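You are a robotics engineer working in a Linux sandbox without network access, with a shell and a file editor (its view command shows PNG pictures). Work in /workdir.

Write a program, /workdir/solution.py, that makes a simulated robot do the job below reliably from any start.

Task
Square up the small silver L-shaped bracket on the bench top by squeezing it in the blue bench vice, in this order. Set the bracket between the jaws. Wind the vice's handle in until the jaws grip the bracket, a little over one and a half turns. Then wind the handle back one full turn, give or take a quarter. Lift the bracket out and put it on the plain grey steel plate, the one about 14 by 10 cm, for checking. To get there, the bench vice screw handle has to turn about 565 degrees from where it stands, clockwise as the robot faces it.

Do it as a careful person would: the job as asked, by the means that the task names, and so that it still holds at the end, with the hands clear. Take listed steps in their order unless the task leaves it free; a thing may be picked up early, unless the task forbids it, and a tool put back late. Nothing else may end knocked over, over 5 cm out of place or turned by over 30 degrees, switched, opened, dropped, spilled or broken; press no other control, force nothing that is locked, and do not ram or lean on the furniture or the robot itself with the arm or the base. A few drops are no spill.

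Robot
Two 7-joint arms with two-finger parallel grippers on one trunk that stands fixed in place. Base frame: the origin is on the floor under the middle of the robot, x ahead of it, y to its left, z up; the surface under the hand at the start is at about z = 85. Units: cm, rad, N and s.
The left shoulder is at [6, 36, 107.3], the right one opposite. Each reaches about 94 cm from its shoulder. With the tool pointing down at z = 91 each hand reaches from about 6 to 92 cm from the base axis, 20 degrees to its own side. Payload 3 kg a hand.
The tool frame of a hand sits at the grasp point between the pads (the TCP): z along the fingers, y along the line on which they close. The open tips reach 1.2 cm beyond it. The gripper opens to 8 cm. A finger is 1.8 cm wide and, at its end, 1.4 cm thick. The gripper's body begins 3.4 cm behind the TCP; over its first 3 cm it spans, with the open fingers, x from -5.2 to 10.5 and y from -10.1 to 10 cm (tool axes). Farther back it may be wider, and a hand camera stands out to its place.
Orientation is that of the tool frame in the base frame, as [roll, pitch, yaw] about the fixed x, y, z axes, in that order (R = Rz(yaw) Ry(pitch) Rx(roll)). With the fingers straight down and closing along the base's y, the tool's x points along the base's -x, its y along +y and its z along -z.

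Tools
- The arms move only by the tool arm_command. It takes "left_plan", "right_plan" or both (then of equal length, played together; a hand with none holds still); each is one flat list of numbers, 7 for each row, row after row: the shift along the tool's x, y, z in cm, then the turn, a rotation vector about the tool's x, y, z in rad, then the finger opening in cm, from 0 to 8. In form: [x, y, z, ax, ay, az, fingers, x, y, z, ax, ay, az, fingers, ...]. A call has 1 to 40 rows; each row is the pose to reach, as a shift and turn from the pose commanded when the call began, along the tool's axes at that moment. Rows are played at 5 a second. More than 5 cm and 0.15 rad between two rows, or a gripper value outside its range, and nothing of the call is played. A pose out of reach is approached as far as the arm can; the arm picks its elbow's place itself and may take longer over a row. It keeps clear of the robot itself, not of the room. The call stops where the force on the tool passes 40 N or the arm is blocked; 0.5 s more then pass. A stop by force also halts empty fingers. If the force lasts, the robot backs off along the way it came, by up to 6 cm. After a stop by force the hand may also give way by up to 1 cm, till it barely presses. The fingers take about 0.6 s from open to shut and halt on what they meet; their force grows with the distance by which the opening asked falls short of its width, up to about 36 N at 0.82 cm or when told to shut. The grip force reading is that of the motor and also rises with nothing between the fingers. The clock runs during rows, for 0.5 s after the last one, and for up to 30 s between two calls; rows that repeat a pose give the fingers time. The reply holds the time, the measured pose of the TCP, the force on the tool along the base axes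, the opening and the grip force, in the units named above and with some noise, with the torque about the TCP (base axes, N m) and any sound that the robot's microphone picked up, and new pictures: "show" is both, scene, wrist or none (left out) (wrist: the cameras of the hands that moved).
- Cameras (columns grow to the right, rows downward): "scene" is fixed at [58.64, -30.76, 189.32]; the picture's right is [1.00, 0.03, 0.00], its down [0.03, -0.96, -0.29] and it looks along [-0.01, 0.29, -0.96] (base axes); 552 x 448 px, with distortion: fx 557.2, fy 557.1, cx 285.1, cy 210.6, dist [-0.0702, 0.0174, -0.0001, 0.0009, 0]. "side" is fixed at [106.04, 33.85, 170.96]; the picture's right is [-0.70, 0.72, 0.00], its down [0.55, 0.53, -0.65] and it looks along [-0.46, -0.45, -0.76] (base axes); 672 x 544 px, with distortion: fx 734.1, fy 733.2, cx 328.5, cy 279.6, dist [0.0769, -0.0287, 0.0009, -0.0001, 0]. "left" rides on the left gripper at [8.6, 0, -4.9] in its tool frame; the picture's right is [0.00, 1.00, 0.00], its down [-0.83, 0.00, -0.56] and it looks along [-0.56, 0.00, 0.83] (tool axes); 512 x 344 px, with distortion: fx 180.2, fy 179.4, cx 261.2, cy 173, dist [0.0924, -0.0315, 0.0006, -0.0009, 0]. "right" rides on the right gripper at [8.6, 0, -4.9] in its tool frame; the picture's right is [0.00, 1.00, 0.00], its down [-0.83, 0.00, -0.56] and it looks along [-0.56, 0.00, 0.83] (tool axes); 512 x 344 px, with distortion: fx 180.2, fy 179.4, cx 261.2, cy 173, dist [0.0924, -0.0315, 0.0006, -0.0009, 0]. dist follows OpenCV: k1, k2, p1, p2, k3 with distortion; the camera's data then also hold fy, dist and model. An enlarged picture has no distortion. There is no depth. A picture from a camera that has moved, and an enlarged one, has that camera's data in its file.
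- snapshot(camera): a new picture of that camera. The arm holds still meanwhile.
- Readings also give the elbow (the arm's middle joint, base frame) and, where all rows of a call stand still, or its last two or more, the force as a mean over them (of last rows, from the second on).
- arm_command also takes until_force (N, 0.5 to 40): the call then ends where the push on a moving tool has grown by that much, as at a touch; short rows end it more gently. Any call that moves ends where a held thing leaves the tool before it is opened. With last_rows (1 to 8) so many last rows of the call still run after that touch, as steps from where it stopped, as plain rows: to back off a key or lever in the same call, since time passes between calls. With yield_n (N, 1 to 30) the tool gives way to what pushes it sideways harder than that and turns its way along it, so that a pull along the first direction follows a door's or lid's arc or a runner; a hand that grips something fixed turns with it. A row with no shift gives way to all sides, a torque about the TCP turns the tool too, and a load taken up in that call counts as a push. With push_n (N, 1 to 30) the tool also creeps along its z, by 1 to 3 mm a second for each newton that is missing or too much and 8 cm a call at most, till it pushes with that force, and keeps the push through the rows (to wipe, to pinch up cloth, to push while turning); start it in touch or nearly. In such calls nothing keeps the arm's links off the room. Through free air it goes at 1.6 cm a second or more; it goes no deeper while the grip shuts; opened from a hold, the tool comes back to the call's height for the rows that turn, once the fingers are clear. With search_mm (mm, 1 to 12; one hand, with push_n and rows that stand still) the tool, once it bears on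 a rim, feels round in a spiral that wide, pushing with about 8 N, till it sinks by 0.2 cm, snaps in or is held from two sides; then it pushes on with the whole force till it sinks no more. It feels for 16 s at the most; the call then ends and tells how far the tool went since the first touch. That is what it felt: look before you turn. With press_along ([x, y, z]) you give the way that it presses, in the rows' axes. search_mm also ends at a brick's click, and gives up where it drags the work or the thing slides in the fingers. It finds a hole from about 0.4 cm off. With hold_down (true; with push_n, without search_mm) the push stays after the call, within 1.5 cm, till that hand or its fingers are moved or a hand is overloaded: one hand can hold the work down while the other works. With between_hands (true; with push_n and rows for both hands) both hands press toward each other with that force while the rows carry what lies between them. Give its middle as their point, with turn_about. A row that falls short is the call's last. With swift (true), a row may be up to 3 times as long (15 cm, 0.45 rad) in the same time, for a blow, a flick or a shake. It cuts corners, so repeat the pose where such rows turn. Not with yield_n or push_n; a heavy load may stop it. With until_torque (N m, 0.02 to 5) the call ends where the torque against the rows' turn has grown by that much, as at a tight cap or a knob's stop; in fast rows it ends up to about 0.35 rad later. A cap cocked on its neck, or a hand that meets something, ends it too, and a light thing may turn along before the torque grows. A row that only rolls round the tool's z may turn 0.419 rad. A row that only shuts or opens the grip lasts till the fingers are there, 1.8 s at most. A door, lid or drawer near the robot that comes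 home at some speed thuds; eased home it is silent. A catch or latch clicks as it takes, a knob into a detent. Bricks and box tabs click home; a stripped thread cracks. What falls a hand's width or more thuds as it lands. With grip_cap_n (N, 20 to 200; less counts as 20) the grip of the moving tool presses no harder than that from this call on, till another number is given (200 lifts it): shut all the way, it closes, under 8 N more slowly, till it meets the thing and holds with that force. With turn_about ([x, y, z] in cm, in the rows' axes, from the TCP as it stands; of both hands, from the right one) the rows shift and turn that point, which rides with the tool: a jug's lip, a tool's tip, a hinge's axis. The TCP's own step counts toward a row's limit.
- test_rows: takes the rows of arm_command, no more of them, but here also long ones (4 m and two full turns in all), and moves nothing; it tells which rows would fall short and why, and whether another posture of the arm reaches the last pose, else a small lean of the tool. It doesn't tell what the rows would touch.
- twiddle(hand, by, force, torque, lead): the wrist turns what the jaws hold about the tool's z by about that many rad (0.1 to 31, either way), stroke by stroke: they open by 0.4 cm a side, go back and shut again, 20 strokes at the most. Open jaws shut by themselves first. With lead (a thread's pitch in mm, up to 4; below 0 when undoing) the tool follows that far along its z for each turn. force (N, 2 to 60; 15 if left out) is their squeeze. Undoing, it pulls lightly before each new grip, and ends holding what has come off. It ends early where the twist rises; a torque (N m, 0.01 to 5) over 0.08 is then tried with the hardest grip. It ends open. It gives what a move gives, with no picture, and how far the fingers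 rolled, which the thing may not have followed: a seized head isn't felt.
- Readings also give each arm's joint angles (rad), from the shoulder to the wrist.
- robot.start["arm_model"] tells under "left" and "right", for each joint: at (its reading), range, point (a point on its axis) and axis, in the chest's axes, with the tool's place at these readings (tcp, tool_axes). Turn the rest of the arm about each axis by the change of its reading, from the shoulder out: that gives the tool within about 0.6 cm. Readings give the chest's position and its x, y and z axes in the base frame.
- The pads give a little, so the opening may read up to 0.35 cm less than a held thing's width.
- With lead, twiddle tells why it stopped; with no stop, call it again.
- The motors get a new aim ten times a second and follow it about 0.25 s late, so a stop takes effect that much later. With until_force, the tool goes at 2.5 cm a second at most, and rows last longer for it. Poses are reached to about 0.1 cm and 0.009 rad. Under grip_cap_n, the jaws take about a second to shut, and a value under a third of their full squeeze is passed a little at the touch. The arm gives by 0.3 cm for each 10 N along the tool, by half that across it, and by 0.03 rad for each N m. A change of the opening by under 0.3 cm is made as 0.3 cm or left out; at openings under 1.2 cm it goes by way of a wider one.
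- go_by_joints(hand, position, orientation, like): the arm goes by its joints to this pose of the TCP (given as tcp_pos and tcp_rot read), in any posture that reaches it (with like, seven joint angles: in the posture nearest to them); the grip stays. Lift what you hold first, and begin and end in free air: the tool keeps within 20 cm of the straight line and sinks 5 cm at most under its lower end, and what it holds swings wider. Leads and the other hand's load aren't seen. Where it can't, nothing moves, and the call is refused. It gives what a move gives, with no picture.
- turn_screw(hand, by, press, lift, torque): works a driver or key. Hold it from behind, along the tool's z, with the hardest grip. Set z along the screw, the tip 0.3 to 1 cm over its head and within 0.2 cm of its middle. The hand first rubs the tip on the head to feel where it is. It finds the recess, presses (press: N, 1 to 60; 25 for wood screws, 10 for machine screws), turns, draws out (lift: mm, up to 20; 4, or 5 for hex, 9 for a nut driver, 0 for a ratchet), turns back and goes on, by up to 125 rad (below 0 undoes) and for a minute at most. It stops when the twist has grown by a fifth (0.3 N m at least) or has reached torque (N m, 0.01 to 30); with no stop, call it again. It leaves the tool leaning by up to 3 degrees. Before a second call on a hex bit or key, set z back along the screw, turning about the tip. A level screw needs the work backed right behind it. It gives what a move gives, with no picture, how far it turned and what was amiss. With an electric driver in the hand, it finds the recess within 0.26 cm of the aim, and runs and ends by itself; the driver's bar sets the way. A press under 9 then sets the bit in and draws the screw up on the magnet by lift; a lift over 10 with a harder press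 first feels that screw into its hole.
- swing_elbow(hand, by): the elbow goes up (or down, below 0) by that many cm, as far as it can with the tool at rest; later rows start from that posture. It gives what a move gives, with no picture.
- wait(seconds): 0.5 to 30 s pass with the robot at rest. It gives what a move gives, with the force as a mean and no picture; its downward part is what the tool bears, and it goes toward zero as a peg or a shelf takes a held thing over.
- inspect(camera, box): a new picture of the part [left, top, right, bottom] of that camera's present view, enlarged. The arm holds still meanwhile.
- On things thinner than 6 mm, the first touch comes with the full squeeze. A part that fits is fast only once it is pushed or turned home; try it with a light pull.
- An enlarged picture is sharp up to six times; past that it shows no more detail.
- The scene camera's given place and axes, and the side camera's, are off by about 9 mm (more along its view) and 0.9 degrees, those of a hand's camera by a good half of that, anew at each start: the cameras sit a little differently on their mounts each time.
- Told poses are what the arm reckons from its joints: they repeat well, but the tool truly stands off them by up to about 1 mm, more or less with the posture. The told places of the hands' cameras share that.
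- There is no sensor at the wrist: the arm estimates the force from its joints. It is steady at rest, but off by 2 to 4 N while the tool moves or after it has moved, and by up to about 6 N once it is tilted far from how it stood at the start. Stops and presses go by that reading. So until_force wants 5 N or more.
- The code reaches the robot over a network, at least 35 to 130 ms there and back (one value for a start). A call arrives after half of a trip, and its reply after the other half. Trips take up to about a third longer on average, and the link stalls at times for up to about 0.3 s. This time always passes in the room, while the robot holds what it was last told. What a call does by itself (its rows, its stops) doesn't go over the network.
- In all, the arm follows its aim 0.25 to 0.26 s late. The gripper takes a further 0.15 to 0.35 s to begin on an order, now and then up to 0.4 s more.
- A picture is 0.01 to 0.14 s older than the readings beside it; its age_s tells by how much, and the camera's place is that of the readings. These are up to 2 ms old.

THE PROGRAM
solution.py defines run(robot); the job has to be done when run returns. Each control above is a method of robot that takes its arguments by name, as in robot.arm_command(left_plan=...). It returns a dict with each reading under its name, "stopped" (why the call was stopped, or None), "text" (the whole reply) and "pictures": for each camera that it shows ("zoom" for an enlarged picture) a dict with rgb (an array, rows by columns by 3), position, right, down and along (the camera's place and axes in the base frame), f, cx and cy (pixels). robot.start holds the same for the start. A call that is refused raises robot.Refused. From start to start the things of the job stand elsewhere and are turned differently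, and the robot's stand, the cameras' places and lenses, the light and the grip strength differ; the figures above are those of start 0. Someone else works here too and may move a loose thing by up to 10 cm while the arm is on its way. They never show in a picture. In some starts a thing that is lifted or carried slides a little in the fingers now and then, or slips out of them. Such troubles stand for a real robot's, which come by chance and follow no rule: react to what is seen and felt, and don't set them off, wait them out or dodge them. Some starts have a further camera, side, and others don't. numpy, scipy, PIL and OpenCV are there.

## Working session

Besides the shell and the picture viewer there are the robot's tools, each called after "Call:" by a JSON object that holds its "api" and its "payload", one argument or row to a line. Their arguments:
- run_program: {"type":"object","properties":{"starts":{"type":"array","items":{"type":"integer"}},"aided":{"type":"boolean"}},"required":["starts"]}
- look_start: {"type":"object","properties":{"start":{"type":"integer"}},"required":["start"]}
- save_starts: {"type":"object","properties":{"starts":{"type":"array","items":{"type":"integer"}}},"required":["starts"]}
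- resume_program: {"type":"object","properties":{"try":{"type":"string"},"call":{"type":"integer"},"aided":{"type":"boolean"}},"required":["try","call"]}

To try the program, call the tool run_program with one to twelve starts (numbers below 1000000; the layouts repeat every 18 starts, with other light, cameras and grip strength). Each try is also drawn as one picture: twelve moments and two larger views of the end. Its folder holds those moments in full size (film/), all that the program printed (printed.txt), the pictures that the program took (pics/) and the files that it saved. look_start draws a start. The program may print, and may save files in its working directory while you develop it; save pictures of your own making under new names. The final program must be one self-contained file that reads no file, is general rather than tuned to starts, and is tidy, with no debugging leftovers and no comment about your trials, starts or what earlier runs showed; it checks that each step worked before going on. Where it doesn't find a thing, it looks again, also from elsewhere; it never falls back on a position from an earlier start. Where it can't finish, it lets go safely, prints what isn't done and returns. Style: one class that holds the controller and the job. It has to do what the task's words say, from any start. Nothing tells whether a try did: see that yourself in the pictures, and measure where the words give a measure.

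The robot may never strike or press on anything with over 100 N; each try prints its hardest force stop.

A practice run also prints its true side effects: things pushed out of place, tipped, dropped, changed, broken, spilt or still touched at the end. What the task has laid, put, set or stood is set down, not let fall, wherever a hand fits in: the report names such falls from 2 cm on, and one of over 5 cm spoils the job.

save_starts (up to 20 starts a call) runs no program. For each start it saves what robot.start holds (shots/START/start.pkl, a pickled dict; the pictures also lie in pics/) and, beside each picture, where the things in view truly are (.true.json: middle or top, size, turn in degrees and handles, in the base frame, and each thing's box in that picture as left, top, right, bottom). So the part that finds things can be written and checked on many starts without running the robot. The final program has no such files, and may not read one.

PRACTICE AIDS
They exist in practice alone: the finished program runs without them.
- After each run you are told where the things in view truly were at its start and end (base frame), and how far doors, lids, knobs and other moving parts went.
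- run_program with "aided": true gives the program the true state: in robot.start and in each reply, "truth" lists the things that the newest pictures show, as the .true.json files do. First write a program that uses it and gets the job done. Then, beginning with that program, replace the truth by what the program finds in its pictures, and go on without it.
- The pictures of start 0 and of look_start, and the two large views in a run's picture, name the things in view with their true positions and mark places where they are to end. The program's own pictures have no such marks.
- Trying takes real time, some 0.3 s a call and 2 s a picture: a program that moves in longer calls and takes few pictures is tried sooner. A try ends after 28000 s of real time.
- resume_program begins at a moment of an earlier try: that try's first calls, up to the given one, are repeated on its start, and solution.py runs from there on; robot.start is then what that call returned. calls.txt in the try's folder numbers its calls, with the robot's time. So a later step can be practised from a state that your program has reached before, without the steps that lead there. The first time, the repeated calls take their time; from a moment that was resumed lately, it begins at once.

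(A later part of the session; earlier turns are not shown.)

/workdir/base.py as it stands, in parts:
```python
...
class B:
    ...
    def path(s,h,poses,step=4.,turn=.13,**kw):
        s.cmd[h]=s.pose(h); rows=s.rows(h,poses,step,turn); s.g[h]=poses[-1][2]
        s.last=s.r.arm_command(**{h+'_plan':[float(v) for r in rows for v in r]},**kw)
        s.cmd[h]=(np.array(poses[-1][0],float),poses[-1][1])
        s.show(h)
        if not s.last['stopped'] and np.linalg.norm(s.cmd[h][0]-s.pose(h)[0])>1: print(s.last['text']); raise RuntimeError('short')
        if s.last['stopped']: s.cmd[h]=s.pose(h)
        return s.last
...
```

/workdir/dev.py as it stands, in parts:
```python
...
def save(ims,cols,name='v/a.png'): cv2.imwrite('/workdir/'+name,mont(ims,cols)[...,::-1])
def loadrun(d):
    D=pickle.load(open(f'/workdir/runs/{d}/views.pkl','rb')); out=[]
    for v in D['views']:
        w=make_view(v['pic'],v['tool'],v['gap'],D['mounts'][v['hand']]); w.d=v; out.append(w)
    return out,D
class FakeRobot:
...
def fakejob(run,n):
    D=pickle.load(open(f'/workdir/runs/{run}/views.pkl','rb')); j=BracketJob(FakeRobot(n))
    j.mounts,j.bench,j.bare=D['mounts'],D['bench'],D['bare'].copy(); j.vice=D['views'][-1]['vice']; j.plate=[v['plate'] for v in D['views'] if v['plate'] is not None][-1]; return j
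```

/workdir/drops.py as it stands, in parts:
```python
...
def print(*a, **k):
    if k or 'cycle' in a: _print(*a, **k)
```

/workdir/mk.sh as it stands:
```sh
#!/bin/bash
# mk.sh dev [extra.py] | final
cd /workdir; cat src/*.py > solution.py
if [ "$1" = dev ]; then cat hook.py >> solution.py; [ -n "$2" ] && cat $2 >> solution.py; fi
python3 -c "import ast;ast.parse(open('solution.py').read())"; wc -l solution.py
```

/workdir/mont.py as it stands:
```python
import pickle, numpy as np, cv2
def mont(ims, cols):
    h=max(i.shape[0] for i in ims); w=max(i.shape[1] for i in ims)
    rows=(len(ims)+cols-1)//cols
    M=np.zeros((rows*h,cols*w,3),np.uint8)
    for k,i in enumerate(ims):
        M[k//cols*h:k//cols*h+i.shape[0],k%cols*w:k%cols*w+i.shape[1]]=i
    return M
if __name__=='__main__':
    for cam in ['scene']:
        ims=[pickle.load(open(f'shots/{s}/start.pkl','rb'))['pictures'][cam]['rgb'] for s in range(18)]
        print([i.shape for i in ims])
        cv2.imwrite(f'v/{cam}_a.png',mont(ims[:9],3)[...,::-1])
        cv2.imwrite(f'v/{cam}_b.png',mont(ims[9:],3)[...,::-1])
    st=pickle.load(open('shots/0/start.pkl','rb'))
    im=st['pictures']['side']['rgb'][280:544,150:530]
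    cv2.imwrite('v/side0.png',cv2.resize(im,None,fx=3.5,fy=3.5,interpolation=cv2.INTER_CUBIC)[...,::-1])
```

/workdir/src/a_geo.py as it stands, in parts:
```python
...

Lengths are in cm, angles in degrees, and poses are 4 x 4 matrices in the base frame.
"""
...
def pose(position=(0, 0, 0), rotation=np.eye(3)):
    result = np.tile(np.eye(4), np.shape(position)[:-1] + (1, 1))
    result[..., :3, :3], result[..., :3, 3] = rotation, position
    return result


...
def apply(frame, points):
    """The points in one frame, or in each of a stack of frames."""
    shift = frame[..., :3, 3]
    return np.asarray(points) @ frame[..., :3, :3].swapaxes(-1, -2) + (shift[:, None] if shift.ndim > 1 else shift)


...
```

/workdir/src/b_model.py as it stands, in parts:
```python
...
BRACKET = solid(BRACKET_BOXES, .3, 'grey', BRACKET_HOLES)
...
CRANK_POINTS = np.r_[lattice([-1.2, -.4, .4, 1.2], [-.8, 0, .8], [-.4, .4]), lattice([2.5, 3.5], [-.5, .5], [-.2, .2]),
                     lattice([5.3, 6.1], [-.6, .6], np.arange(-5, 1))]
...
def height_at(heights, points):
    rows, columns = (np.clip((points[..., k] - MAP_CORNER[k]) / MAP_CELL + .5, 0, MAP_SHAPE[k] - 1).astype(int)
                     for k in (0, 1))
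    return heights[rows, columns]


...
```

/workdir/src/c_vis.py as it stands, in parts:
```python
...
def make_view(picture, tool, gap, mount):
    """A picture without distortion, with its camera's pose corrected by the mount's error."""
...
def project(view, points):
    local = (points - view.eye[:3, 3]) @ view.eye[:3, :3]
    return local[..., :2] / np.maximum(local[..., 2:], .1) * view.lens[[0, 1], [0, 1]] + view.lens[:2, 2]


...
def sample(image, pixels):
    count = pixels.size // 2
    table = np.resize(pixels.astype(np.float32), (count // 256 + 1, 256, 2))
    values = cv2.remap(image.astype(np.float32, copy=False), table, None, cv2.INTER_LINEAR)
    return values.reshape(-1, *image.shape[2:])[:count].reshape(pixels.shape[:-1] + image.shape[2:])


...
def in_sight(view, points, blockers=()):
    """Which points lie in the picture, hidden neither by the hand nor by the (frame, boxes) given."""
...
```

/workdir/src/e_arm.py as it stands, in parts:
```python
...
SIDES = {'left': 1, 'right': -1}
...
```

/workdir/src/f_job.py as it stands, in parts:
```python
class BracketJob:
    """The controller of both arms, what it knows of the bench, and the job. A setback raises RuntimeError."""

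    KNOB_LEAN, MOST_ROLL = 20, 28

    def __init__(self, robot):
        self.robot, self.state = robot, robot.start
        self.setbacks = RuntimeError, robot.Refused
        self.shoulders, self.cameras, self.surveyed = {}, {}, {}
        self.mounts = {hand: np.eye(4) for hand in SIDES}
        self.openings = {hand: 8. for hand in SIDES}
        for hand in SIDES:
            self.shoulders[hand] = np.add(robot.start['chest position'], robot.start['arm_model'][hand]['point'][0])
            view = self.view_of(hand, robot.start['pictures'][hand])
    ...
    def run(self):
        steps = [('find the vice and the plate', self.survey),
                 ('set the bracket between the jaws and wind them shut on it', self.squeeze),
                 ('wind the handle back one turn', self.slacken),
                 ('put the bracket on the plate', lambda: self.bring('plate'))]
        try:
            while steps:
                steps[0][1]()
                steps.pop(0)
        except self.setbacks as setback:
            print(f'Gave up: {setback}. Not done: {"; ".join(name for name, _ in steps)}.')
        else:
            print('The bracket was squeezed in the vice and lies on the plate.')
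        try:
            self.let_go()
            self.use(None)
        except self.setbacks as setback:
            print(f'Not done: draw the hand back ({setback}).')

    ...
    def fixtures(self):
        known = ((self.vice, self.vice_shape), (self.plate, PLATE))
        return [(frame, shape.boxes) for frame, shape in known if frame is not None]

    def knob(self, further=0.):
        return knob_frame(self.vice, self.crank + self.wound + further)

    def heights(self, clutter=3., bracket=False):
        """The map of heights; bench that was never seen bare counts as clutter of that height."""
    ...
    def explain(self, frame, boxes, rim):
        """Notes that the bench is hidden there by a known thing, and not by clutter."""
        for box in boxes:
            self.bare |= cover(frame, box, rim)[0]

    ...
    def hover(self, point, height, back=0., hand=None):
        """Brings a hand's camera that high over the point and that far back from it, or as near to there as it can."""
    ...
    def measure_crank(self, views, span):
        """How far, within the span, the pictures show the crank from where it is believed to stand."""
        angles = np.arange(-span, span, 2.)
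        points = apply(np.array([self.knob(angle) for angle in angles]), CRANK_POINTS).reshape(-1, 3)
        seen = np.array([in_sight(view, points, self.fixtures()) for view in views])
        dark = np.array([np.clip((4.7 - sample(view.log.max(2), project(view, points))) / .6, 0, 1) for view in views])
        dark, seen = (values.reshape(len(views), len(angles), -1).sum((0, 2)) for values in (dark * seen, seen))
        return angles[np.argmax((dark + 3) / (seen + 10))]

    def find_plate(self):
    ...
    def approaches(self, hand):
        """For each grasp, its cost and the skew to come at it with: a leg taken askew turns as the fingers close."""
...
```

```bash
cd /workdir && grep -h "measure_crank" runs/021_start118/log.txt | cut -c1-110; grep -A9 "^> wind 625" runs/021_start118/log.txt | cut -c1-130; for d in runs/019_* runs/02[01]_*; do awk -v d=$d '/stopped.*left the tool/{s=$0; sub(/^ *c[0-9]+ t[0-9]+ /,"",s); sub(/ F .*/,"",s)} /^< X (put|pick)/{w=($0~/slipped/)?"slip "s:"moved"; f=1} f&&/^< examine \(True/{print d, w, $0; f=0}' $d/log.txt; done | sed 's/runs\///; s/< examine (True,//; s/  */ /g'
```

```text
< measure_crank (np.float64(0.0), 0.0, 0.0) cpu1
< measure_crank (np.float64(-8.0), np.float64(0.0), 0.0) cpu0
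< measure_crank (np.float64(2.0), np.float64(-8.0), np.float64(224.93407268254947)) cpu0
> wind 625
< measure_vice [87.06 15.   85.07] [ 0.   0.  -0.1] cpu0
    c149 t257 l n19 [64.97, 15.09, 107.5] F [-2.0, 2.8, -0.9] gap 7.99 [ 0.1  0.1  0.3  2.1 -0.3  0.6 -0.5] 
    c151 t260 l n13 [57.38, 15.01, 106.11] F [-1.5, 1.7, -1.7] gap 7.99 [ 0.1 -0.1  0.3  2.3 -0.2  0.6  0.5] 
< measure_crank (np.float64(-8.0), np.float64(0.0), 0.0) cpu0
    c154 t262 l n5 [57.35, 15.84, 103.95] F [-0.5, 2.8, -1.9] gap 7.99 [ 0.1 -0.1  0.3  2.4 -0.2  0.6  0.5] 
    c156 t264 l n9g [57.37, 15.77, 100.04] F [-1.8, 2.6, -1.8] gap 7.99 [ 0.1 -0.   0.3  2.4 -0.3  0.5  0.6] 
    c157 t266 l n4g [57.36, 15.8, 100.03] F [-0.6, 1.7, -0.1] gap 7.99 [ 0.1 -0.   0.3  2.4  0.2  0.3  0.3] 
    c158 t268 l n3 [57.34, 15.73, 100.11] F [-0.2, -0.5, 1.9] gap 2.12 [ 0.1 -0.   0.3  2.4  0.2  0.3  0.3] 
    c160 t270 l n9g [57.41, 12.36, 99.45] F [-6.5, 6.8, 6.7] gap 2.11 [ 0.2  0.2  0.4  2.1 -0.8  1.   1. ] 
019_start100 moved '[91.24 0.77 86.93] [ 0. 0. -1.7]', '') cpu1
019_start101 slip r n20 [81.48, -3.3, 98.82] '[79.68 -5.17 86.93] [ 0. 0. 41.8]', '') cpu1
020_start105 slip r n26 [80.63, -10.18, 94.92] '[78.91 -6.95 86.93] [ 0. 0. 40.2]', '') cpu1
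020_start106 slip r n20 [81.09, -1.98, 99.53] '[82.96 -5.03 86.98] [ 0. 0. 13.1]', '') cpu1
020_start107 slip l n20 [81.3, -0.07, 97.89] '[78.65 -2.73 86.87] [ 0. 0. 37.3]', '') cpu1
020_start107 slip r n7 [86.63, -21.09, 93.14] '[ 89.26 -21.45 88.16] [ 0. 0. 17.8]', '') cpu1
021_start104 slip r n26 [82.5, -25.94, 92.19] '[ 83.71 -24.69 88.12] [ 0. 0. -2.]', '') cpu1
021_start110 moved '[89.02 -3.58 86.91] [ 0. 0. -1.8]', '') cpu1
021_start110 slip r n26 [82.25, -24.66, 92.46] '[ 83.27 -17.99 87.45] [-11.7 0.1 0.9]', '') cpu1
021_start113 slip r n20 [77.89, -13.81, 93.6] '[ 79.67 -16.7 86.98] [0. 0. 5.5]', '') cpu1
021_start116 slip r n20 [76.09, 2.98, 99.52] '[74.93 0.21 86.81] [ 0. 0. -40.7]', '') cpu1
021_start116 slip r n26 [73.68, 12.85, 101.56] '[74.78 14.77 97.35] [0. 0. 1.4]', '') cpu1
021_start116 slip r n26 [75.33, -2.36, 96.45] '[64.61 -3.79 86.84] [ 0. 0. 135.]', 'OVER') cpu1
021_start116 slip r n7 [81.98, -20.83, 93.42] '[ 77.92 -21.14 88.11] [ 0. 0. 175.4]', '') cpu1
021_start118 moved '[90.72 -4.11 87.05] [0. 0. 0.2]', '') cpu1
021_start118 slip r n18 [85.26, -18.47, 91.62] '[ 83.17 -14.48 87.75] [-17.2 0. -0.6]', '') cpu1
```

```bash
cd /workdir && cat > t29.py <<'E'
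from dev import *
import re
ims=[]; data=[]
for d in sorted(glob.glob('runs/02[01]_*')+glob.glob('runs/019_*')):
    if not os.path.exists(d+'/views.pkl'): continue
    D=pickle.load(open(d+'/views.pkl','rb'))
    vs=[v for v in D['views'][12:] if v['hand']=='left' and v['tool'][0,3]<60 and v['vice'] is not None and abs(v['tool'][2,3]-106)<1]
    for v,true in ((vs[0],0),(vs[-1],216)):
        if '108' in d and true: continue
        w=make_view(v['pic'],v['tool'],v['gap'],D['mounts']['left']); data.append((d[5:],w,v['vice'],true))
pickle.dump(data,open('/tmp/cr.pkl','wb'))
j=BracketJob(FakeRobot(0))
for d,w,vice,true in data:
    j.vice=vice; j.crank=true; e=j.measure_crank([w],90); print(d[-3:],true,e,end=' | ')
    if abs(e)>=4 and len(ims)<6:
        im=w.rgb.copy()
        for u in project(w,apply(j.knob(),CRANK_POINTS)): cv2.circle(im,tuple(u.round().astype(int)),1,(255,0,0),-1)
        cv2.putText(im,'%s %d'%(d,e),(4,14),0,.45,(255,255,0),1); ims.append(im)
save(ims,3)
E
python3 t29.py
```

```text
100 0 0.0 | 100 216 -2.0 | 101 0 -2.0 | 101 216 2.0 | 102 0 -2.0 | 102 216 0.0 | 105 0 -2.0 | 105 216 2.0 | 106 0 -2.0 | 106 216 2.0 | 107 0 0.0 | 107 216 2.0 | 109 0 0.0 | 109 216 0.0 | 112 0 -2.0 | 112 216 2.0 | 103 0 -2.0 | 103 216 2.0 | 104 0 -2.0 | 104 216 0.0 | 108 0 -4.0 | 110 0 -2.0 | 110 216 2.0 | 111 0 -2.0 | 111 216 2.0 | 113 0 -2.0 | 113 216 2.0 | 114 0 -2.0 | 114 216 2.0 | 115 0 -2.0 | 115 216 2.0 | 116 0 -2.0 | 116 216 -2.0 | 117 0 -2.0 | 117 216 2.0 | 118 0 -8.0 | 118 216 2.0 | 125 0 0.0 | 125 216 2.0 | 
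```

View /workdir/v/a.png

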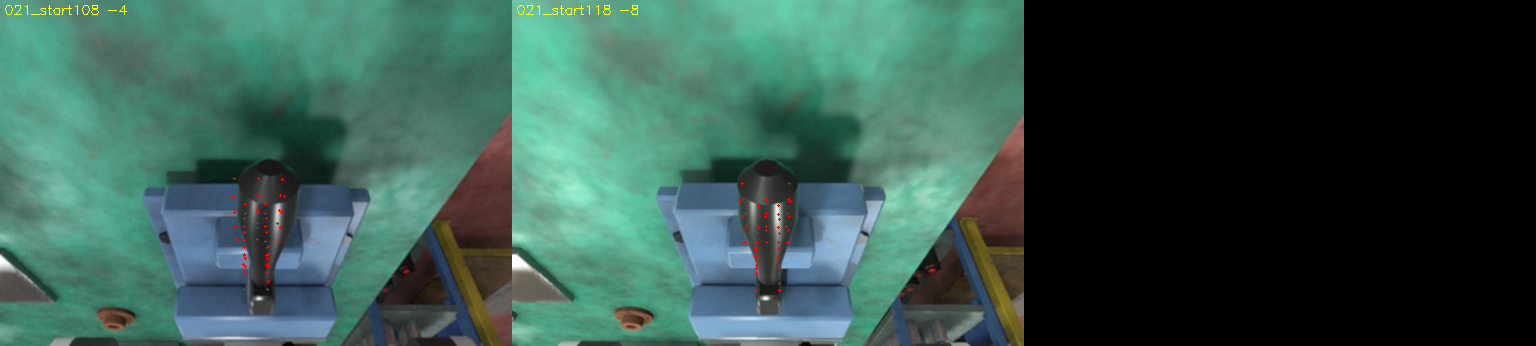

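```bash
cd /workdir && cat > t30.py <<'E'
from dev import *
data=pickle.load(open('/tmp/cr.pkl','rb'))
j=BracketJob(FakeRobot(0))
def mc(self,views,span,w):
    angles = np.arange(-span, span, 2.)
    points = apply(np.array([self.knob(angle) for angle in angles]), CRANK_POINTS).reshape(-1, 3)
    seen = np.array([in_sight(view, points, self.fixtures()) for view in views])
    shades = np.array([sample(view.log, project(view, points)) for view in views])
    dark=np.clip((4.7 - shades.max(2)) / .6, 0, 1); grey=np.clip((.35-np.ptp(shades,axis=2))/.2,0,1)
    black={0:dark,1:grey,2:(dark+grey)/2,3:grey*(.5+.5*dark)}[w]
    black, seen = (values.reshape(len(views), len(angles), -1).sum((0, 2)) for values in (black * seen, seen))
    s=(black + 3) / (seen + 10); k=s.argmax()
    return angles[k], s[k]-s[abs(angles-angles[k])>25].max()
for w in range(4):
    R=[]
    for d,v,vice,true in data:
        j.vice=vice; j.crank=true; R.append(mc(j,[v],90,w))
    R=np.array(R); print(w,R[:,0].astype(int).tolist(),'margin %.2f'%R[:,1].min())
R={w:[] for w in range(4)}
for d in sorted(glob.glob('runs/02[01]_*')):
    if not os.path.exists(d+'/views.pkl'): continue
    D=pickle.load(open(d+'/views.pkl','rb')); V=[make_view(v['pic'],v['tool'],v['gap'],D['mounts'][v['hand']]) for v in D['views'][:12]]
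    j.vice=D['views'][12]['vice']; j.crank=0
    for w in R: R[w].append(mc(j,V,180,w))
for w in R: r=np.array(R[w]); print('survey',w,r[:,0].astype(int).tolist(),'margin %.2f'%r[:,1].min())
E
python3 t30.py
```

```text
0 [0, -2, -2, 2, -2, 0, -2, 2, -2, 2, 0, 2, 0, 0, -2, 2, -2, 2, -2, 0, -4, -2, 2, -2, 2, -2, 2, -2, 2, -2, 2, -2, -2, -2, 2, 0, 2, 0, 2] margin 0.27
1 [0, 0, -2, 2, -2, 0, -2, 2, -2, 2, 0, 2, 0, 0, -2, 4, -2, 0, -2, -2, -4, -2, 2, -2, 2, 0, 2, -2, 2, 0, 2, 0, -2, -2, 2, 0, 2, 0, 2] margin 0.33
2 [0, 0, -2, 2, -2, 0, -2, 2, -2, 2, 0, 2, 0, 0, -2, 2, -2, 2, -2, -2, -4, -2, 2, -2, 2, 0, 2, -2, 2, 0, 2, 0, -2, -2, 2, 0, 2, 0, 2] margin 0.36
3 [0, 0, -2, 2, -2, 0, -2, 2, -2, 2, 0, 2, 0, 0, -2, 4, -2, 2, -2, 0, -4, -2, 2, -2, 2, 0, 2, -2, 2, 0, 2, 0, -2, -2, 2, 0, 2, 0, 2] margin 0.32
survey 0 [0, 0, 0, 0, 0, 0, 0, 0, -2, 0, 0, 0, -2, 0, 0, -2, 0, 0] margin 0.21
survey 1 [2, 2, 2, 0, 2, 2, 2, 2, 2, 2, 2, 2, 2, 0, 2, 2, 2, 0] margin 0.20
survey 2 [0, 0, 0, 0, 0, 0, 0, 2, 0, 0, 0, 0, 0, 0, 0, 0, 0, 0] margin 0.21
survey 3 [2, 2, 2, 0, 0, 2, 2, 2, 2, 2, 2, 0, 2, 0, 0, 2, -2, 0] margin 0.19
```

```bash
cd /workdir && python3 - <<'E'
def sub(f,a,b):
    s=open(f).read(); assert s.count(a)==1,(f,a,s.count(a)); open(f,'w').write(s.replace(a,b))
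j='src/f_job.py'
sub(j,'''        dark = np.array([np.clip((4.7 - sample(view.log.max(2), project(view, points))) / .6, 0, 1) for view in views])
        dark, seen = (values.reshape(len(views), len(angles), -1).sum((0, 2)) for values in (dark * seen, seen))
        return angles[np.argmax((dark + 3) / (seen + 10))]
''','''        shades = np.array([sample(view.log, project(view, points)) for view in views])
        black = np.clip([(4.7 - shades.max(2)) / .6, (.35 - np.ptp(shades, axis=2)) / .2], 0, 1).mean(0)
        black, seen = (values.reshape(len(views), len(angles), -1).sum((0, 2)) for values in (black * seen, seen))
        return angles[np.argmax((black + 3) / (seen + 10))]
''')
E
for d in runs/01[01]_*; do awk -v d=$d '/^< X pick/{f=1} f&&/^< examine \(True/{print d, $0; f=0}' $d/log.txt; done
cat > t31.py <<'E'
from dev import *
import sys
for run,start in (('021_start103',(85,-11)),('021_start115',(90,-6)),('021_start113',(80,-16)),('021_start116',(80,-6))):
    j=fakejob(run,0); base=j.bare.copy(); print(run,'rows x from +10 down; cols y from +10 to -10')
    for dx in np.arange(10,-11,-2):
        row=''
        for dy in np.arange(10,-11,-2):
            if np.hypot(dx,dy)>10.01: row+='  '; continue
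            j.bare=base.copy(); j.bracket=pose((start[0]+dx,start[1]+dy,j.bench+2)); j.held=None
            P=apply(j.bracket,BRACKET.edges)
            if (height_at(j.heights(0),P)>j.bench+.1).any(): row+=' #'; continue
            j.explain(j.bracket,BRACKET.boxes,1.2)
            c=[np.isfinite(j.approaches(h)[0]).sum() for h in SIDES]
            row+=' '+('X' if not sum(c) else 'o' if sum(c)<4 else '.')
        print('%3d'%(start[0]+dx),row)
E
python3 t31.py
```

```text
021_start103 rows x from +10 down; cols y from +10 to -10
 95            .          
 93      o o o . . . .    
 91    o . . . . . . . #  
 89    . . . . . . . . #  
 87    o . . . . . . . #  
 85  # o . . . . . . . # #
 83    . . . . . . . . #  
 81    . . . . . . . . #  
 79    . . . . . . . . #  
 77      . . . . . . .    
 75            .          
021_start115 rows x from +10 down; cols y from +10 to -10
100            X          
 98      X X X X X X X    
 96    X X X X X X X o #  
 94    X X X o . . . . #  
 92    X o . . . . . . #  
 90  # X . . . . . . . # #
 88    o . . . . . . . #  
 86    . . . . . . . . #  
 84    . . . . . . . . #  
 82      . . . . . . .    
 80            .          
021_start113 rows x from +10 down; cols y from +10 to -10
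 90            .          
 88      . . . . . . .    
 86    . . . . . . . . #  
 84    . . . . . . . . #  
 82    . . . . . . . . #  
 80  # . . . . . . . . # #
 78    . . . . . . . . #  
 76    . . . . . . . . #  
 74    . . . . . . . . #  
 72      . . . . . . .    
 70            .          
021_start116 rows x from +10 down; cols y from +10 to -10
 90            .          
 88      . . . . . . .    
 86    . . . . . . . . #  
 84    . . . . . . . . #  
 82    . . . . . . . . #  
 80  # . . . . . . . . # #
 78    . . . . . . . . #  
 76    . . . . . . . . #  
 74    . . . . . . . . #  
 72      . . . . . . .    
 70            .          
```

```bash
cd /workdir && ./mk.sh final && awk 'length>120{print FILENAME": "FNR": "$0}' src/*.py; python3 - <<'E'
import ast,re,collections
src=open('solution.py').read(); t=ast.parse(src)
loads=collections.Counter(n.id for n in ast.walk(t) if isinstance(n,ast.Name) and isinstance(n.ctx,ast.Load))
attrs=collections.Counter(n.attr for n in ast.walk(t) if isinstance(n,ast.Attribute) and isinstance(n.ctx,ast.Load))
for n in t.body:
    names=[n.name] if isinstance(n,(ast.FunctionDef,ast.ClassDef)) else [x.id for x in ast.walk(n) if isinstance(x,ast.Name) and isinstance(x.ctx,ast.Store)] if isinstance(n,ast.Assign) else [a.asname or a.name for a in n.names] if isinstance(n,(ast.Import,ast.ImportFrom)) else []
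    for x in names:
        if not loads[x]: print('unused global',x)
for f in ast.walk(t):
    if isinstance(f,ast.FunctionDef):
        l={x.id for x in ast.walk(f) if isinstance(x,ast.Name) and isinstance(x.ctx,ast.Load)}
        s={x.id for x in ast.walk(f) if isinstance(x,ast.Name) and isinstance(x.ctx,ast.Store)}|{a.arg for a in f.args.args}
        if s-l-{'_'}: print('unused in',f.name,s-l-{'_'})
        if not loads[f.name] and not attrs[f.name]: print('unused def',f.name)
for x in ast.walk(t):
    if isinstance(x,ast.Attribute) and isinstance(x.ctx,ast.Store) and not attrs[x.attr]: print('unused attr',x.attr)
    if isinstance(x,ast.Call) and getattr(x.func,'id','')=='Record':
        for k in x.keywords:
            if not attrs[k.arg]: print('unused field',k.arg)
E
```

```text
1175 solution.py
src/c_vis.py: 110:     fine, coarse = (cv2.GaussianBlur(shade, (0, 0), size * scale) / (cv2.GaussianBlur(bare, (0, 0), size * scale) + 1e-3)
src/f_job.py: 107:         return pose(self.state[f'{hand}_tcp_pos'], Rotation.from_euler('xyz', self.state[f'{hand}_tcp_rot']).as_matrix())
src/f_job.py: 302:         points = [np.array([x, y, self.bench]) for x, y in ((80, -15), (90, -30), (65, -25), (80, 20), (62, 10), (92, 0))]
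unused global run
unused def __init__
```

```bash
cd /workdir && python3 - <<'E'
def sub(f,a,b):
    s=open(f).read(); assert s.count(a)==1,(f,a,s.count(a)); open(f,'w').write(s.replace(a,b))
j='src/f_job.py'; c='src/c_vis.py'
sub(c,'''    fine, coarse = (cv2.GaussianBlur(shade, (0, 0), size * scale) / (cv2.GaussianBlur(bare, (0, 0), size * scale) + 1e-3)
                    for size in (.22, 1.))
''','''    fine, coarse = (cv2.GaussianBlur(shade, (0, 0), blur) / (cv2.GaussianBlur(bare, (0, 0), blur) + 1e-3)
                    for blur in (.22 * scale, scale))
''')
sub(j,'''        return pose(self.state[f'{hand}_tcp_pos'], Rotation.from_euler('xyz', self.state[f'{hand}_tcp_rot']).as_matrix())
''','''        rotation = Rotation.from_euler('xyz', self.state[f'{hand}_tcp_rot']).as_matrix()
        return pose(self.state[f'{hand}_tcp_pos'], rotation)
''')
sub(j,'''        points = [np.array([x, y, self.bench]) for x, y in ((80, -15), (90, -30), (65, -25), (80, 20), (62, 10), (92, 0))]
        for point in points if first is None else [first * (1, 1, 0) + self.bench * Z] + points:
            self.hover(point, 32)
''','''        for x, y in ([] if first is None else [first[:2]]) + self.LOOKOUTS:
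            self.hover(np.array([x, y, self.bench]), 32)
''')
sub(j,'''    KNOB_LEAN, MOST_ROLL = 20, 28
''','''    KNOB_LEAN, MOST_ROLL = 20, 28
    LOOKOUTS = [(80, -15), (90, -30), (65, -25), (80, 20), (62, 10), (92, 0)]
''')
sub(j,'''        except self.setbacks as setback:
            print(f'Gave up:''','''        except Exception as setback:
            print(f'Gave up:''')
sub('src/a_geo.py','''Lengths are in cm,''','''The hand cameras are calibrated on the bench top; vice, plate and bracket are then found by fitting models of their
edges to the pictures. The handle is turned by its knob, stroke by stroke, till the jaws are felt to grip.

Lengths are in cm,''')
E
./mk.sh final; awk 'length>120' solution.py; grep -n "open(\|pickle\|truth\|start [0-9]" solution.py; sed -n 1,12p solution.py; cp solution.py /tmp/final_a.py
```

```text
1179 solution.py
"""Square up an L-shaped bracket in a bench vice and lay it on the steel plate.

The hand cameras are calibrated on the bench top; vice, plate and bracket are then found by fitting models of their
edges to the pictures. The handle is turned by its knob, stroke by stroke, till the jaws are felt to grip.

Lengths are in cm, angles in degrees, and poses are 4 x 4 matrices in the base frame.
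"""
from itertools import chain
from types import SimpleNamespace as Record

import cv2
import numpy as np
```

Call:
{"api": "run_program", "payload": {
  "starts": [200,201,202,203,204,205,206,207,208]
}}

```text
start 200: the program ran to its end; ended at 422 s after 288 calls; force stops 0; side effects: none; picture: runs/024_start200/film.png
truly, at the start (base frame, cm): rough bracket middle [85.0, -11.0, 87.0], turned 90.0 degrees; bench vice top [79.7, 10.0, 95.3], turned -90.0 degrees; bench vice screw handle middle [56.9, 10.0, 97.3], turned to -0.0 degrees (shut 0.0, open 360.0); bright steel plate middle [84.0, -26.0, 85.6], turned -180.0 degrees; bench vice jaw middle [74.4, 10.0, 94.7], slid to -0.0 (shut 1.1, open -5.0); sanding block middle [65.0, -40.0, 86.5], turned 90.0 degrees
truly, at the end (base frame, cm): rough bracket middle [84.0, -26.0, 88.2], turned 90.0 degrees; bench vice top [79.7, 10.0, 95.3], turned -90.0 degrees; bench vice screw handle middle [56.9, 11.7, 92.2], turned to 216.3 degrees (shut 0.0, open 360.0); bright steel plate middle [84.0, -26.0, 85.6], turned -180.0 degrees; sanding block middle [65.0, -40.0, 86.5], turned 90.0 degrees; bench vice jaw middle [74.6, 10.0, 94.7], slid to 0.24 (shut 1.1, open -5.0); rusty shaft middle [80.0, -43.0, 86.1], turned 90.0 degrees
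truly, parts that move: bench vice screw handle turns from 0 (shut) to 360 (open) degrees: -0 at the start, -1.2 to 575.4 on the way, 216.3 at the end; bench vice jaw slides from 11 (shut) to -50 (open) mm: -0 at the start, -0 to 6.4 on the way, 2.4 at the end; ultrasonic bath timer dial turns from 0 (shut) to 60 (open) degrees: 0 at the start, 0 to 0 on the way, 0 at the end; ultrasonic bath start button slides from 0 (shut) to 4 (open) mm: -0 at the start, -0 to -0 on the way, -0 at the end; ultrasonic bath lid turns from 0 (shut) to 105 (open) degrees: -0 at the start, -0 to -0 on the way, -0 at the end
The bracket was squeezed in the vice and lies on the plate.

start 201: the program ran to its end; ended at 441 s after 287 calls; force stops 0; side effects: none; picture: runs/024_start201/film.png
truly, at the start (base frame, cm): rough bracket middle [85.0, -11.0, 87.0], turned 90.0 degrees; bench vice top [79.7, 10.0, 95.3], turned -90.0 degrees; bench vice screw handle middle [56.9, 10.0, 97.3], turned to -0.0 degrees (shut 0.0, open 360.0); bright steel plate middle [84.0, -26.0, 85.6], turned 180.0 degrees; bench vice jaw middle [74.4, 10.0, 94.7], slid to -0.0 (shut 1.1, open -5.0); sanding block middle [65.0, -40.0, 86.5], turned 90.0 degrees
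truly, at the end (base frame, cm): rough bracket middle [84.1, -26.0, 88.2], turned 89.0 degrees; bench vice top [79.7, 10.0, 95.3], turned -90.0 degrees; bench vice screw handle middle [56.9, 11.6, 92.2], turned to 215.0 degrees (shut 0.0, open 360.0); bright steel plate middle [84.0, -26.0, 85.6], turned 180.0 degrees; sanding block middle [65.0, -40.0, 86.5], turned 90.0 degrees; bench vice jaw middle [74.6, 10.0, 94.7], slid to 0.24 (shut 1.1, open -5.0); rusty shaft middle [80.0, -43.0, 86.1], turned 90.0 degrees
truly, parts that move: bench vice screw handle turns from 0 (shut) to 360 (open) degrees: -0 at the start, -0 to 575.2 on the way, 215 at the end; bench vice jaw slides from 11 (shut) to -50 (open) mm: -0 at the start, -0 to 6.4 on the way, 2.4 at the end; ultrasonic bath timer dial turns from 0 (shut) to 60 (open) degrees: 0 at the start, 0 to 0 on the way, 0 at the end; ultrasonic bath start button slides from 0 (shut) to 4 (open) mm: -0 at the start, -0 to -0 on the way, -0 at the end; ultrasonic bath lid turns from 0 (shut) to 105 (open) degrees: -0 at the start, -0 to -0 on the way, -0 at the end
The bracket was squeezed in the vice and lies on the plate.

start 202: the program ran to its end; ended at 418 s after 287 calls; force stops 0; side effects: none; picture: runs/024_start202/film.png
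truly, at the start (base frame, cm): rough bracket middle [85.0, -11.0, 87.0], turned 90.0 degrees; bench vice top [79.7, 10.0, 95.3], turned -90.0 degrees; bench vice screw handle middle [56.9, 10.0, 97.3], turned to -0.0 degrees (shut 0.0, open 360.0); bright steel plate middle [84.0, -26.0, 85.6], turned 180.0 degrees; bench vice jaw middle [74.4, 10.0, 94.7], slid to -0.0 (shut 1.1, open -5.0); sanding block middle [65.0, -40.0, 86.5], turned 90.0 degrees; rusty shaft middle [80.0, -43.0, 86.1], turned 90.0 degrees
truly, at the end (base frame, cm): rough bracket middle [83.9, -25.9, 88.2], turned 90.0 degrees; bench vice top [79.7, 10.0, 95.3], turned -90.0 degrees; bench vice screw handle middle [56.9, 11.7, 92.2], turned to 215.8 degrees (shut 0.0, open 360.0); bright steel plate middle [84.0, -26.0, 85.6], turned -180.0 degrees; sanding block middle [65.0, -40.0, 86.5], turned 90.0 degrees; bench vice jaw middle [74.6, 10.0, 94.7], slid to 0.24 (shut 1.1, open -5.0); rusty shaft middle [80.0, -43.0, 86.1], turned 90.0 degrees
truly, parts that move: bench vice screw handle turns from 0 (shut) to 360 (open) degrees: -0 at the start, -1.5 to 575.5 on the way, 215.8 at the end; bench vice jaw slides from 11 (shut) to -50 (open) mm: -0 at the start, -0 to 6.4 on the way, 2.4 at the end; ultrasonic bath timer dial turns from 0 (shut) to 60 (open) degrees: 0 at the start, 0 to 0 on the way, 0 at the end; ultrasonic bath start button slides from 0 (shut) to 4 (open) mm: -0 at the start, -0 to -0 on the way, -0 at the end; ultrasonic bath lid turns from 0 (shut) to 105 (open) degrees: -0 at the start, -0 to -0 on the way, -0 at the end
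The bracket was squeezed in the vice and lies on the plate.

start 203: the program ran to its end; ended at 451 s after 312 calls; force stops 0; side effects: none; picture: runs/024_start203/film.png
truly, at the start (base frame, cm): rough bracket middle [80.0, -16.0, 87.0], turned 90.0 degrees; bench vice top [74.7, 5.0, 95.3], turned -90.0 degrees; bench vice screw handle middle [51.9, 5.0, 97.3], turned to -0.0 degrees (shut 0.0, open 360.0); bright steel plate middle [79.0, -31.0, 85.6], turned -180.0 degrees; bench vice jaw middle [69.4, 5.0, 94.7], slid to -0.0 (shut 1.1, open -5.0); sanding block middle [60.0, -45.0, 86.5], turned 90.0 degrees
truly, at the end (base frame, cm): rough bracket middle [79.1, -31.0, 88.2], turned 90.0 degrees; bench vice top [74.7, 5.0, 95.3], turned -90.0 degrees; bench vice screw handle middle [51.9, 6.7, 92.3], turned to 217.4 degrees (shut 0.0, open 360.0); bright steel plate middle [79.0, -31.0, 85.6], turned -180.0 degrees; sanding block middle [60.0, -45.0, 86.5], turned 90.0 degrees; rusty shaft middle [75.0, -48.0, 86.1], turned 90.0 degrees; bench vice jaw middle [69.6, 5.0, 94.7], slid to 0.24 (shut 1.1, open -5.0)
truly, parts that move: bench vice screw handle turns from 0 (shut) to 360 (open) degrees: -0 at the start, -0 to 577.2 on the way, 217.4 at the end; bench vice jaw slides from 11 (shut) to -50 (open) mm: -0 at the start, -0 to 6.4 on the way, 2.4 at the end; ultrasonic bath timer dial turns from 0 (shut) to 60 (open) degrees: 0 at the start, 0 to 0 on the way, 0 at the end; ultrasonic bath start button slides from 0 (shut) to 4 (open) mm: -0 at the start, -0 to -0 on the way, -0 at the end; ultrasonic bath lid turns from 0 (shut) to 105 (open) degrees: -0 at the start, -0 to -0 on the way, -0 at the end
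On the way to the vice: it slipped out of the fingers; trying again.
The bracket was squeezed in the vice and lies on the plate.

start 204: the program ran to its end; ended at 461 s after 312 calls; force stops 0; side effects: none; picture: runs/024_start204/film.png
truly, at the start (base frame, cm): rough bracket middle [85.0, -11.0, 87.0], turned 90.0 degrees; bench vice top [79.7, 10.0, 95.3], turned -90.0 degrees; bench vice screw handle middle [56.9, 10.0, 97.3], turned to -0.0 degrees (shut 0.0, open 360.0); bright steel plate middle [84.0, -26.0, 85.6], turned -180.0 degrees; sanding block middle [65.0, -40.0, 86.5], turned 90.0 degrees; bench vice jaw middle [74.4, 10.0, 94.7], slid to -0.0 (shut 1.1, open -5.0); rusty shaft middle [80.0, -43.0, 86.1], turned 90.0 degrees; rusty flange middle [98.0, -14.0, 86.2], turned 90.0 degrees
truly, at the end (base frame, cm): rough bracket middle [84.1, -26.0, 88.2], turned 90.0 degrees; bench vice top [79.7, 10.0, 95.3], turned -90.0 degrees; bench vice screw handle middle [56.9, 11.8, 92.3], turned to 217.7 degrees (shut 0.0, open 360.0); bright steel plate middle [84.0, -26.0, 85.6], turned -180.0 degrees; sanding block middle [65.0, -40.0, 86.5], turned 90.0 degrees; rusty shaft middle [80.0, -43.0, 86.1], turned 90.0 degrees; bench vice jaw middle [74.6, 10.0, 94.7], slid to 0.24 (shut 1.1, open -5.0)
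truly, parts that move: bench vice screw handle turns from 0 (shut) to 360 (open) degrees: -0 at the start, -0.9 to 576.4 on the way, 217.7 at the end; bench vice jaw slides from 11 (shut) to -50 (open) mm: -0 at the start, -0 to 6.4 on the way, 2.4 at the end; ultrasonic bath timer dial turns from 0 (shut) to 60 (open) degrees: 0 at the start, 0 to 0 on the way, 0 at the end; ultrasonic bath start button slides from 0 (shut) to 4 (open) mm: -0 at the start, -0 to -0 on the way, -0 at the end; ultrasonic bath lid turns from 0 (shut) to 105 (open) degrees: -0 at the start, -0 to -0 on the way, -0 at the end
On the way to the vice: it slipped out of the fingers; trying again.
The bracket was squeezed in the vice and lies on the plate.

start 205: the program ran to its end; ended at 518 s after 355 calls; force stops 0; side effects: none; picture: runs/024_start205/film.png
truly, at the start (base frame, cm): rough bracket middle [90.0, -6.0, 87.0], turned 90.0 degrees; bench vice top [84.7, 15.0, 95.3], turned -90.0 degrees; bench vice screw handle middle [61.9, 15.0, 97.3], turned to -0.0 degrees (shut 0.0, open 360.0); bright steel plate middle [89.0, -21.0, 85.6], turned 180.0 degrees; bench vice jaw middle [79.4, 15.0, 94.7], slid to -0.0 (shut 1.1, open -5.0); sanding block middle [70.0, -35.0, 86.5], turned 90.0 degrees
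truly, at the end (base frame, cm): rough bracket middle [89.1, -21.0, 88.2], turned 89.0 degrees; bench vice top [84.7, 15.0, 95.3], turned -90.0 degrees; bench vice screw handle middle [61.9, 16.6, 92.2], turned to 215.7 degrees (shut 0.0, open 360.0); bright steel plate middle [89.0, -21.0, 85.6], turned 180.0 degrees; sanding block middle [70.0, -35.0, 86.5], turned 90.0 degrees; bench vice jaw middle [79.6, 15.0, 94.7], slid to 0.24 (shut 1.1, open -5.0); rusty shaft middle [85.0, -38.0, 86.1], turned 90.0 degrees
truly, parts that move: bench vice screw handle turns from 0 (shut) to 360 (open) degrees: -0 at the start, -0.7 to 575.5 on the way, 215.7 at the end; bench vice jaw slides from 11 (shut) to -50 (open) mm: -0 at the start, -0 to 6.4 on the way, 2.4 at the end; ultrasonic bath timer dial turns from 0 (shut) to 60 (open) degrees: 0 at the start, 0 to 0 on the way, 0 at the end; ultrasonic bath start button slides from 0 (shut) to 4 (open) mm: -0 at the start, -0 to -0 on the way, -0 at the end; ultrasonic bath lid turns from 0 (shut) to 105 (open) degrees: -0 at the start, -0 to -0 on the way, -0 at the end
On the way to the vice: the bracket is not where it was; trying again.
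The bracket was squeezed in the vice and lies on the plate.

start 206: the program ran to its end; ended at 421 s after 287 calls; force stops 0; side effects: none; picture: runs/024_start206/film.png
truly, at the start (base frame, cm): rough bracket middle [80.0, -6.0, 87.0], turned 90.0 degrees; bench vice top [74.7, 15.0, 95.3], turned -90.0 degrees; bench vice screw handle middle [51.9, 15.0, 97.3], turned to -0.0 degrees (shut 0.0, open 360.0); bright steel plate middle [79.0, -21.0, 85.6], turned -180.0 degrees; sanding block middle [60.0, -35.0, 86.5], turned 90.0 degrees; bench vice jaw middle [69.4, 15.0, 94.7], slid to -0.0 (shut 1.1, open -5.0); rusty shaft middle [75.0, -38.0, 86.1], turned 90.0 degrees
truly, at the end (base frame, cm): rough bracket middle [79.0, -20.9, 88.2], turned 90.0 degrees; bench vice top [74.7, 15.0, 95.3], turned -90.0 degrees; bench vice screw handle middle [51.9, 16.7, 92.2], turned to 215.5 degrees (shut 0.0, open 360.0); bright steel plate middle [79.0, -21.0, 85.6], turned -180.0 degrees; sanding block middle [60.0, -35.0, 86.5], turned 90.0 degrees; bench vice jaw middle [69.6, 15.0, 94.7], slid to 0.24 (shut 1.1, open -5.0); rusty shaft middle [75.0, -38.0, 86.1], turned 90.0 degrees; oilstone middle [75.0, -57.0, 86.0], turned 86.0 degrees
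truly, parts that move: bench vice screw handle turns from 0 (shut) to 360 (open) degrees: -0 at the start, -0.5 to 575.3 on the way, 215.5 at the end; bench vice jaw slides from 11 (shut) to -50 (open) mm: -0 at the start, -0 to 6.4 on the way, 2.4 at the end; ultrasonic bath timer dial turns from 0 (shut) to 60 (open) degrees: 0 at the start, 0 to 0 on the way, 0 at the end; ultrasonic bath start button slides from 0 (shut) to 4 (open) mm: -0 at the start, -0 to -0 on the way, -0 at the end; ultrasonic bath lid turns from 0 (shut) to 105 (open) degrees: -0 at the start, -0 to -0 on the way, -0 at the end; dot marker mark button slides from 0 (shut) to 4 (open) mm: -0 at the start, -0 to -0 on the way, -0 at the end
The bracket was squeezed in the vice and lies on the plate.

start 207: the program ran to its end; ended at 427 s after 287 calls; force stops 0; side effects: none; picture: runs/024_start207/film.png
truly, at the start (base frame, cm): rough bracket middle [85.0, -11.0, 87.0], turned 90.0 degrees; bench vice top [79.7, 10.0, 95.3], turned -90.0 degrees; bench vice screw handle middle [56.9, 10.0, 97.3], turned to -0.0 degrees (shut 0.0, open 360.0); bright steel plate middle [84.0, -26.0, 85.6], turned -180.0 degrees; sanding block middle [65.0, -40.0, 86.5], turned 90.0 degrees; bench vice jaw middle [74.4, 10.0, 94.7], slid to -0.0 (shut 1.1, open -5.0); rusty shaft middle [80.0, -43.0, 86.1], turned 90.0 degrees
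truly, at the end (base frame, cm): rough bracket middle [84.1, -25.8, 88.2], turned 90.0 degrees; bench vice top [79.7, 10.0, 95.3], turned -90.0 degrees; bench vice screw handle middle [56.9, 11.8, 92.3], turned to 217.7 degrees (shut 0.0, open 360.0); bright steel plate middle [84.0, -26.0, 85.6], turned -180.0 degrees; sanding block middle [65.0, -40.0, 86.5], turned 90.0 degrees; bench vice jaw middle [74.6, 10.0, 94.7], slid to 0.24 (shut 1.1, open -5.0); rusty shaft middle [80.0, -43.0, 86.1], turned 90.0 degrees
truly, parts that move: bench vice screw handle turns from 0 (shut) to 360 (open) degrees: -0 at the start, -1.9 to 576.8 on the way, 217.7 at the end; bench vice jaw slides from 11 (shut) to -50 (open) mm: -0 at the start, -0 to 6.4 on the way, 2.4 at the end; ultrasonic bath timer dial turns from 0 (shut) to 60 (open) degrees: 0 at the start, 0 to 0 on the way, 0 at the end; ultrasonic bath start button slides from 0 (shut) to 4 (open) mm: -0 at the start, -0 to -0 on the way, -0 at the end; ultrasonic bath lid turns from 0 (shut) to 105 (open) degrees: -0 at the start, -0 to -0 on the way, -0 at the end
The bracket was squeezed in the vice and lies on the plate.

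start 208: the program ran to its end; ended at 536 s after 352 calls; force stops 0; side effects: none; picture: runs/024_start208/film.png
truly, at the start (base frame, cm): rough bracket middle [90.0, -6.0, 87.0], turned 90.0 degrees; bench vice top [84.7, 15.0, 95.3], turned -90.0 degrees; bench vice screw handle middle [61.9, 15.0, 97.3], turned to -0.0 degrees (shut 0.0, open 360.0); bright steel plate middle [89.0, -21.0, 85.6], turned 180.0 degrees; bench vice jaw middle [79.4, 15.0, 94.7], slid to -0.0 (shut 1.1, open -5.0)
truly, at the end (base frame, cm): rough bracket middle [89.0, -21.0, 88.2], turned 90.0 degrees; bench vice top [84.7, 15.0, 95.3], turned -90.0 degrees; bench vice screw handle middle [61.9, 16.6, 92.2], turned to 215.2 degrees (shut 0.0, open 360.0); bright steel plate middle [89.0, -21.0, 85.6], turned -180.0 degrees; sanding block middle [70.0, -35.0, 86.5], turned 90.0 degrees; bench vice jaw middle [79.6, 15.0, 94.7], slid to 0.24 (shut 1.1, open -5.0); rusty shaft middle [85.0, -38.0, 86.1], turned 90.0 degrees
truly, parts that move: bench vice screw handle turns from 0 (shut) to 360 (open) degrees: -0 at the start, -1.7 to 575 on the way, 215.2 at the end; bench vice jaw slides from 11 (shut) to -50 (open) mm: -0 at the start, -0 to 6.4 on the way, 2.4 at the end; ultrasonic bath timer dial turns from 0 (shut) to 60 (open) degrees: 0 at the start, 0 to 0 on the way, 0 at the end; ultrasonic bath start button slides from 0 (shut) to 4 (open) mm: -0 at the start, -0 to -0 on the way, -0 at the end; ultrasonic bath lid turns from 0 (shut) to 105 (open) degrees: -0 at the start, -0 to -0 on the way, -0 at the end
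On the way to the vice: the bracket is not where it was; trying again.
On the way to the plate: it slipped out of the fingers; trying again.
On the way to the plate: it slipped out of the fingers; trying again.
The bracket was squeezed in the vice and lies on the plate.
```

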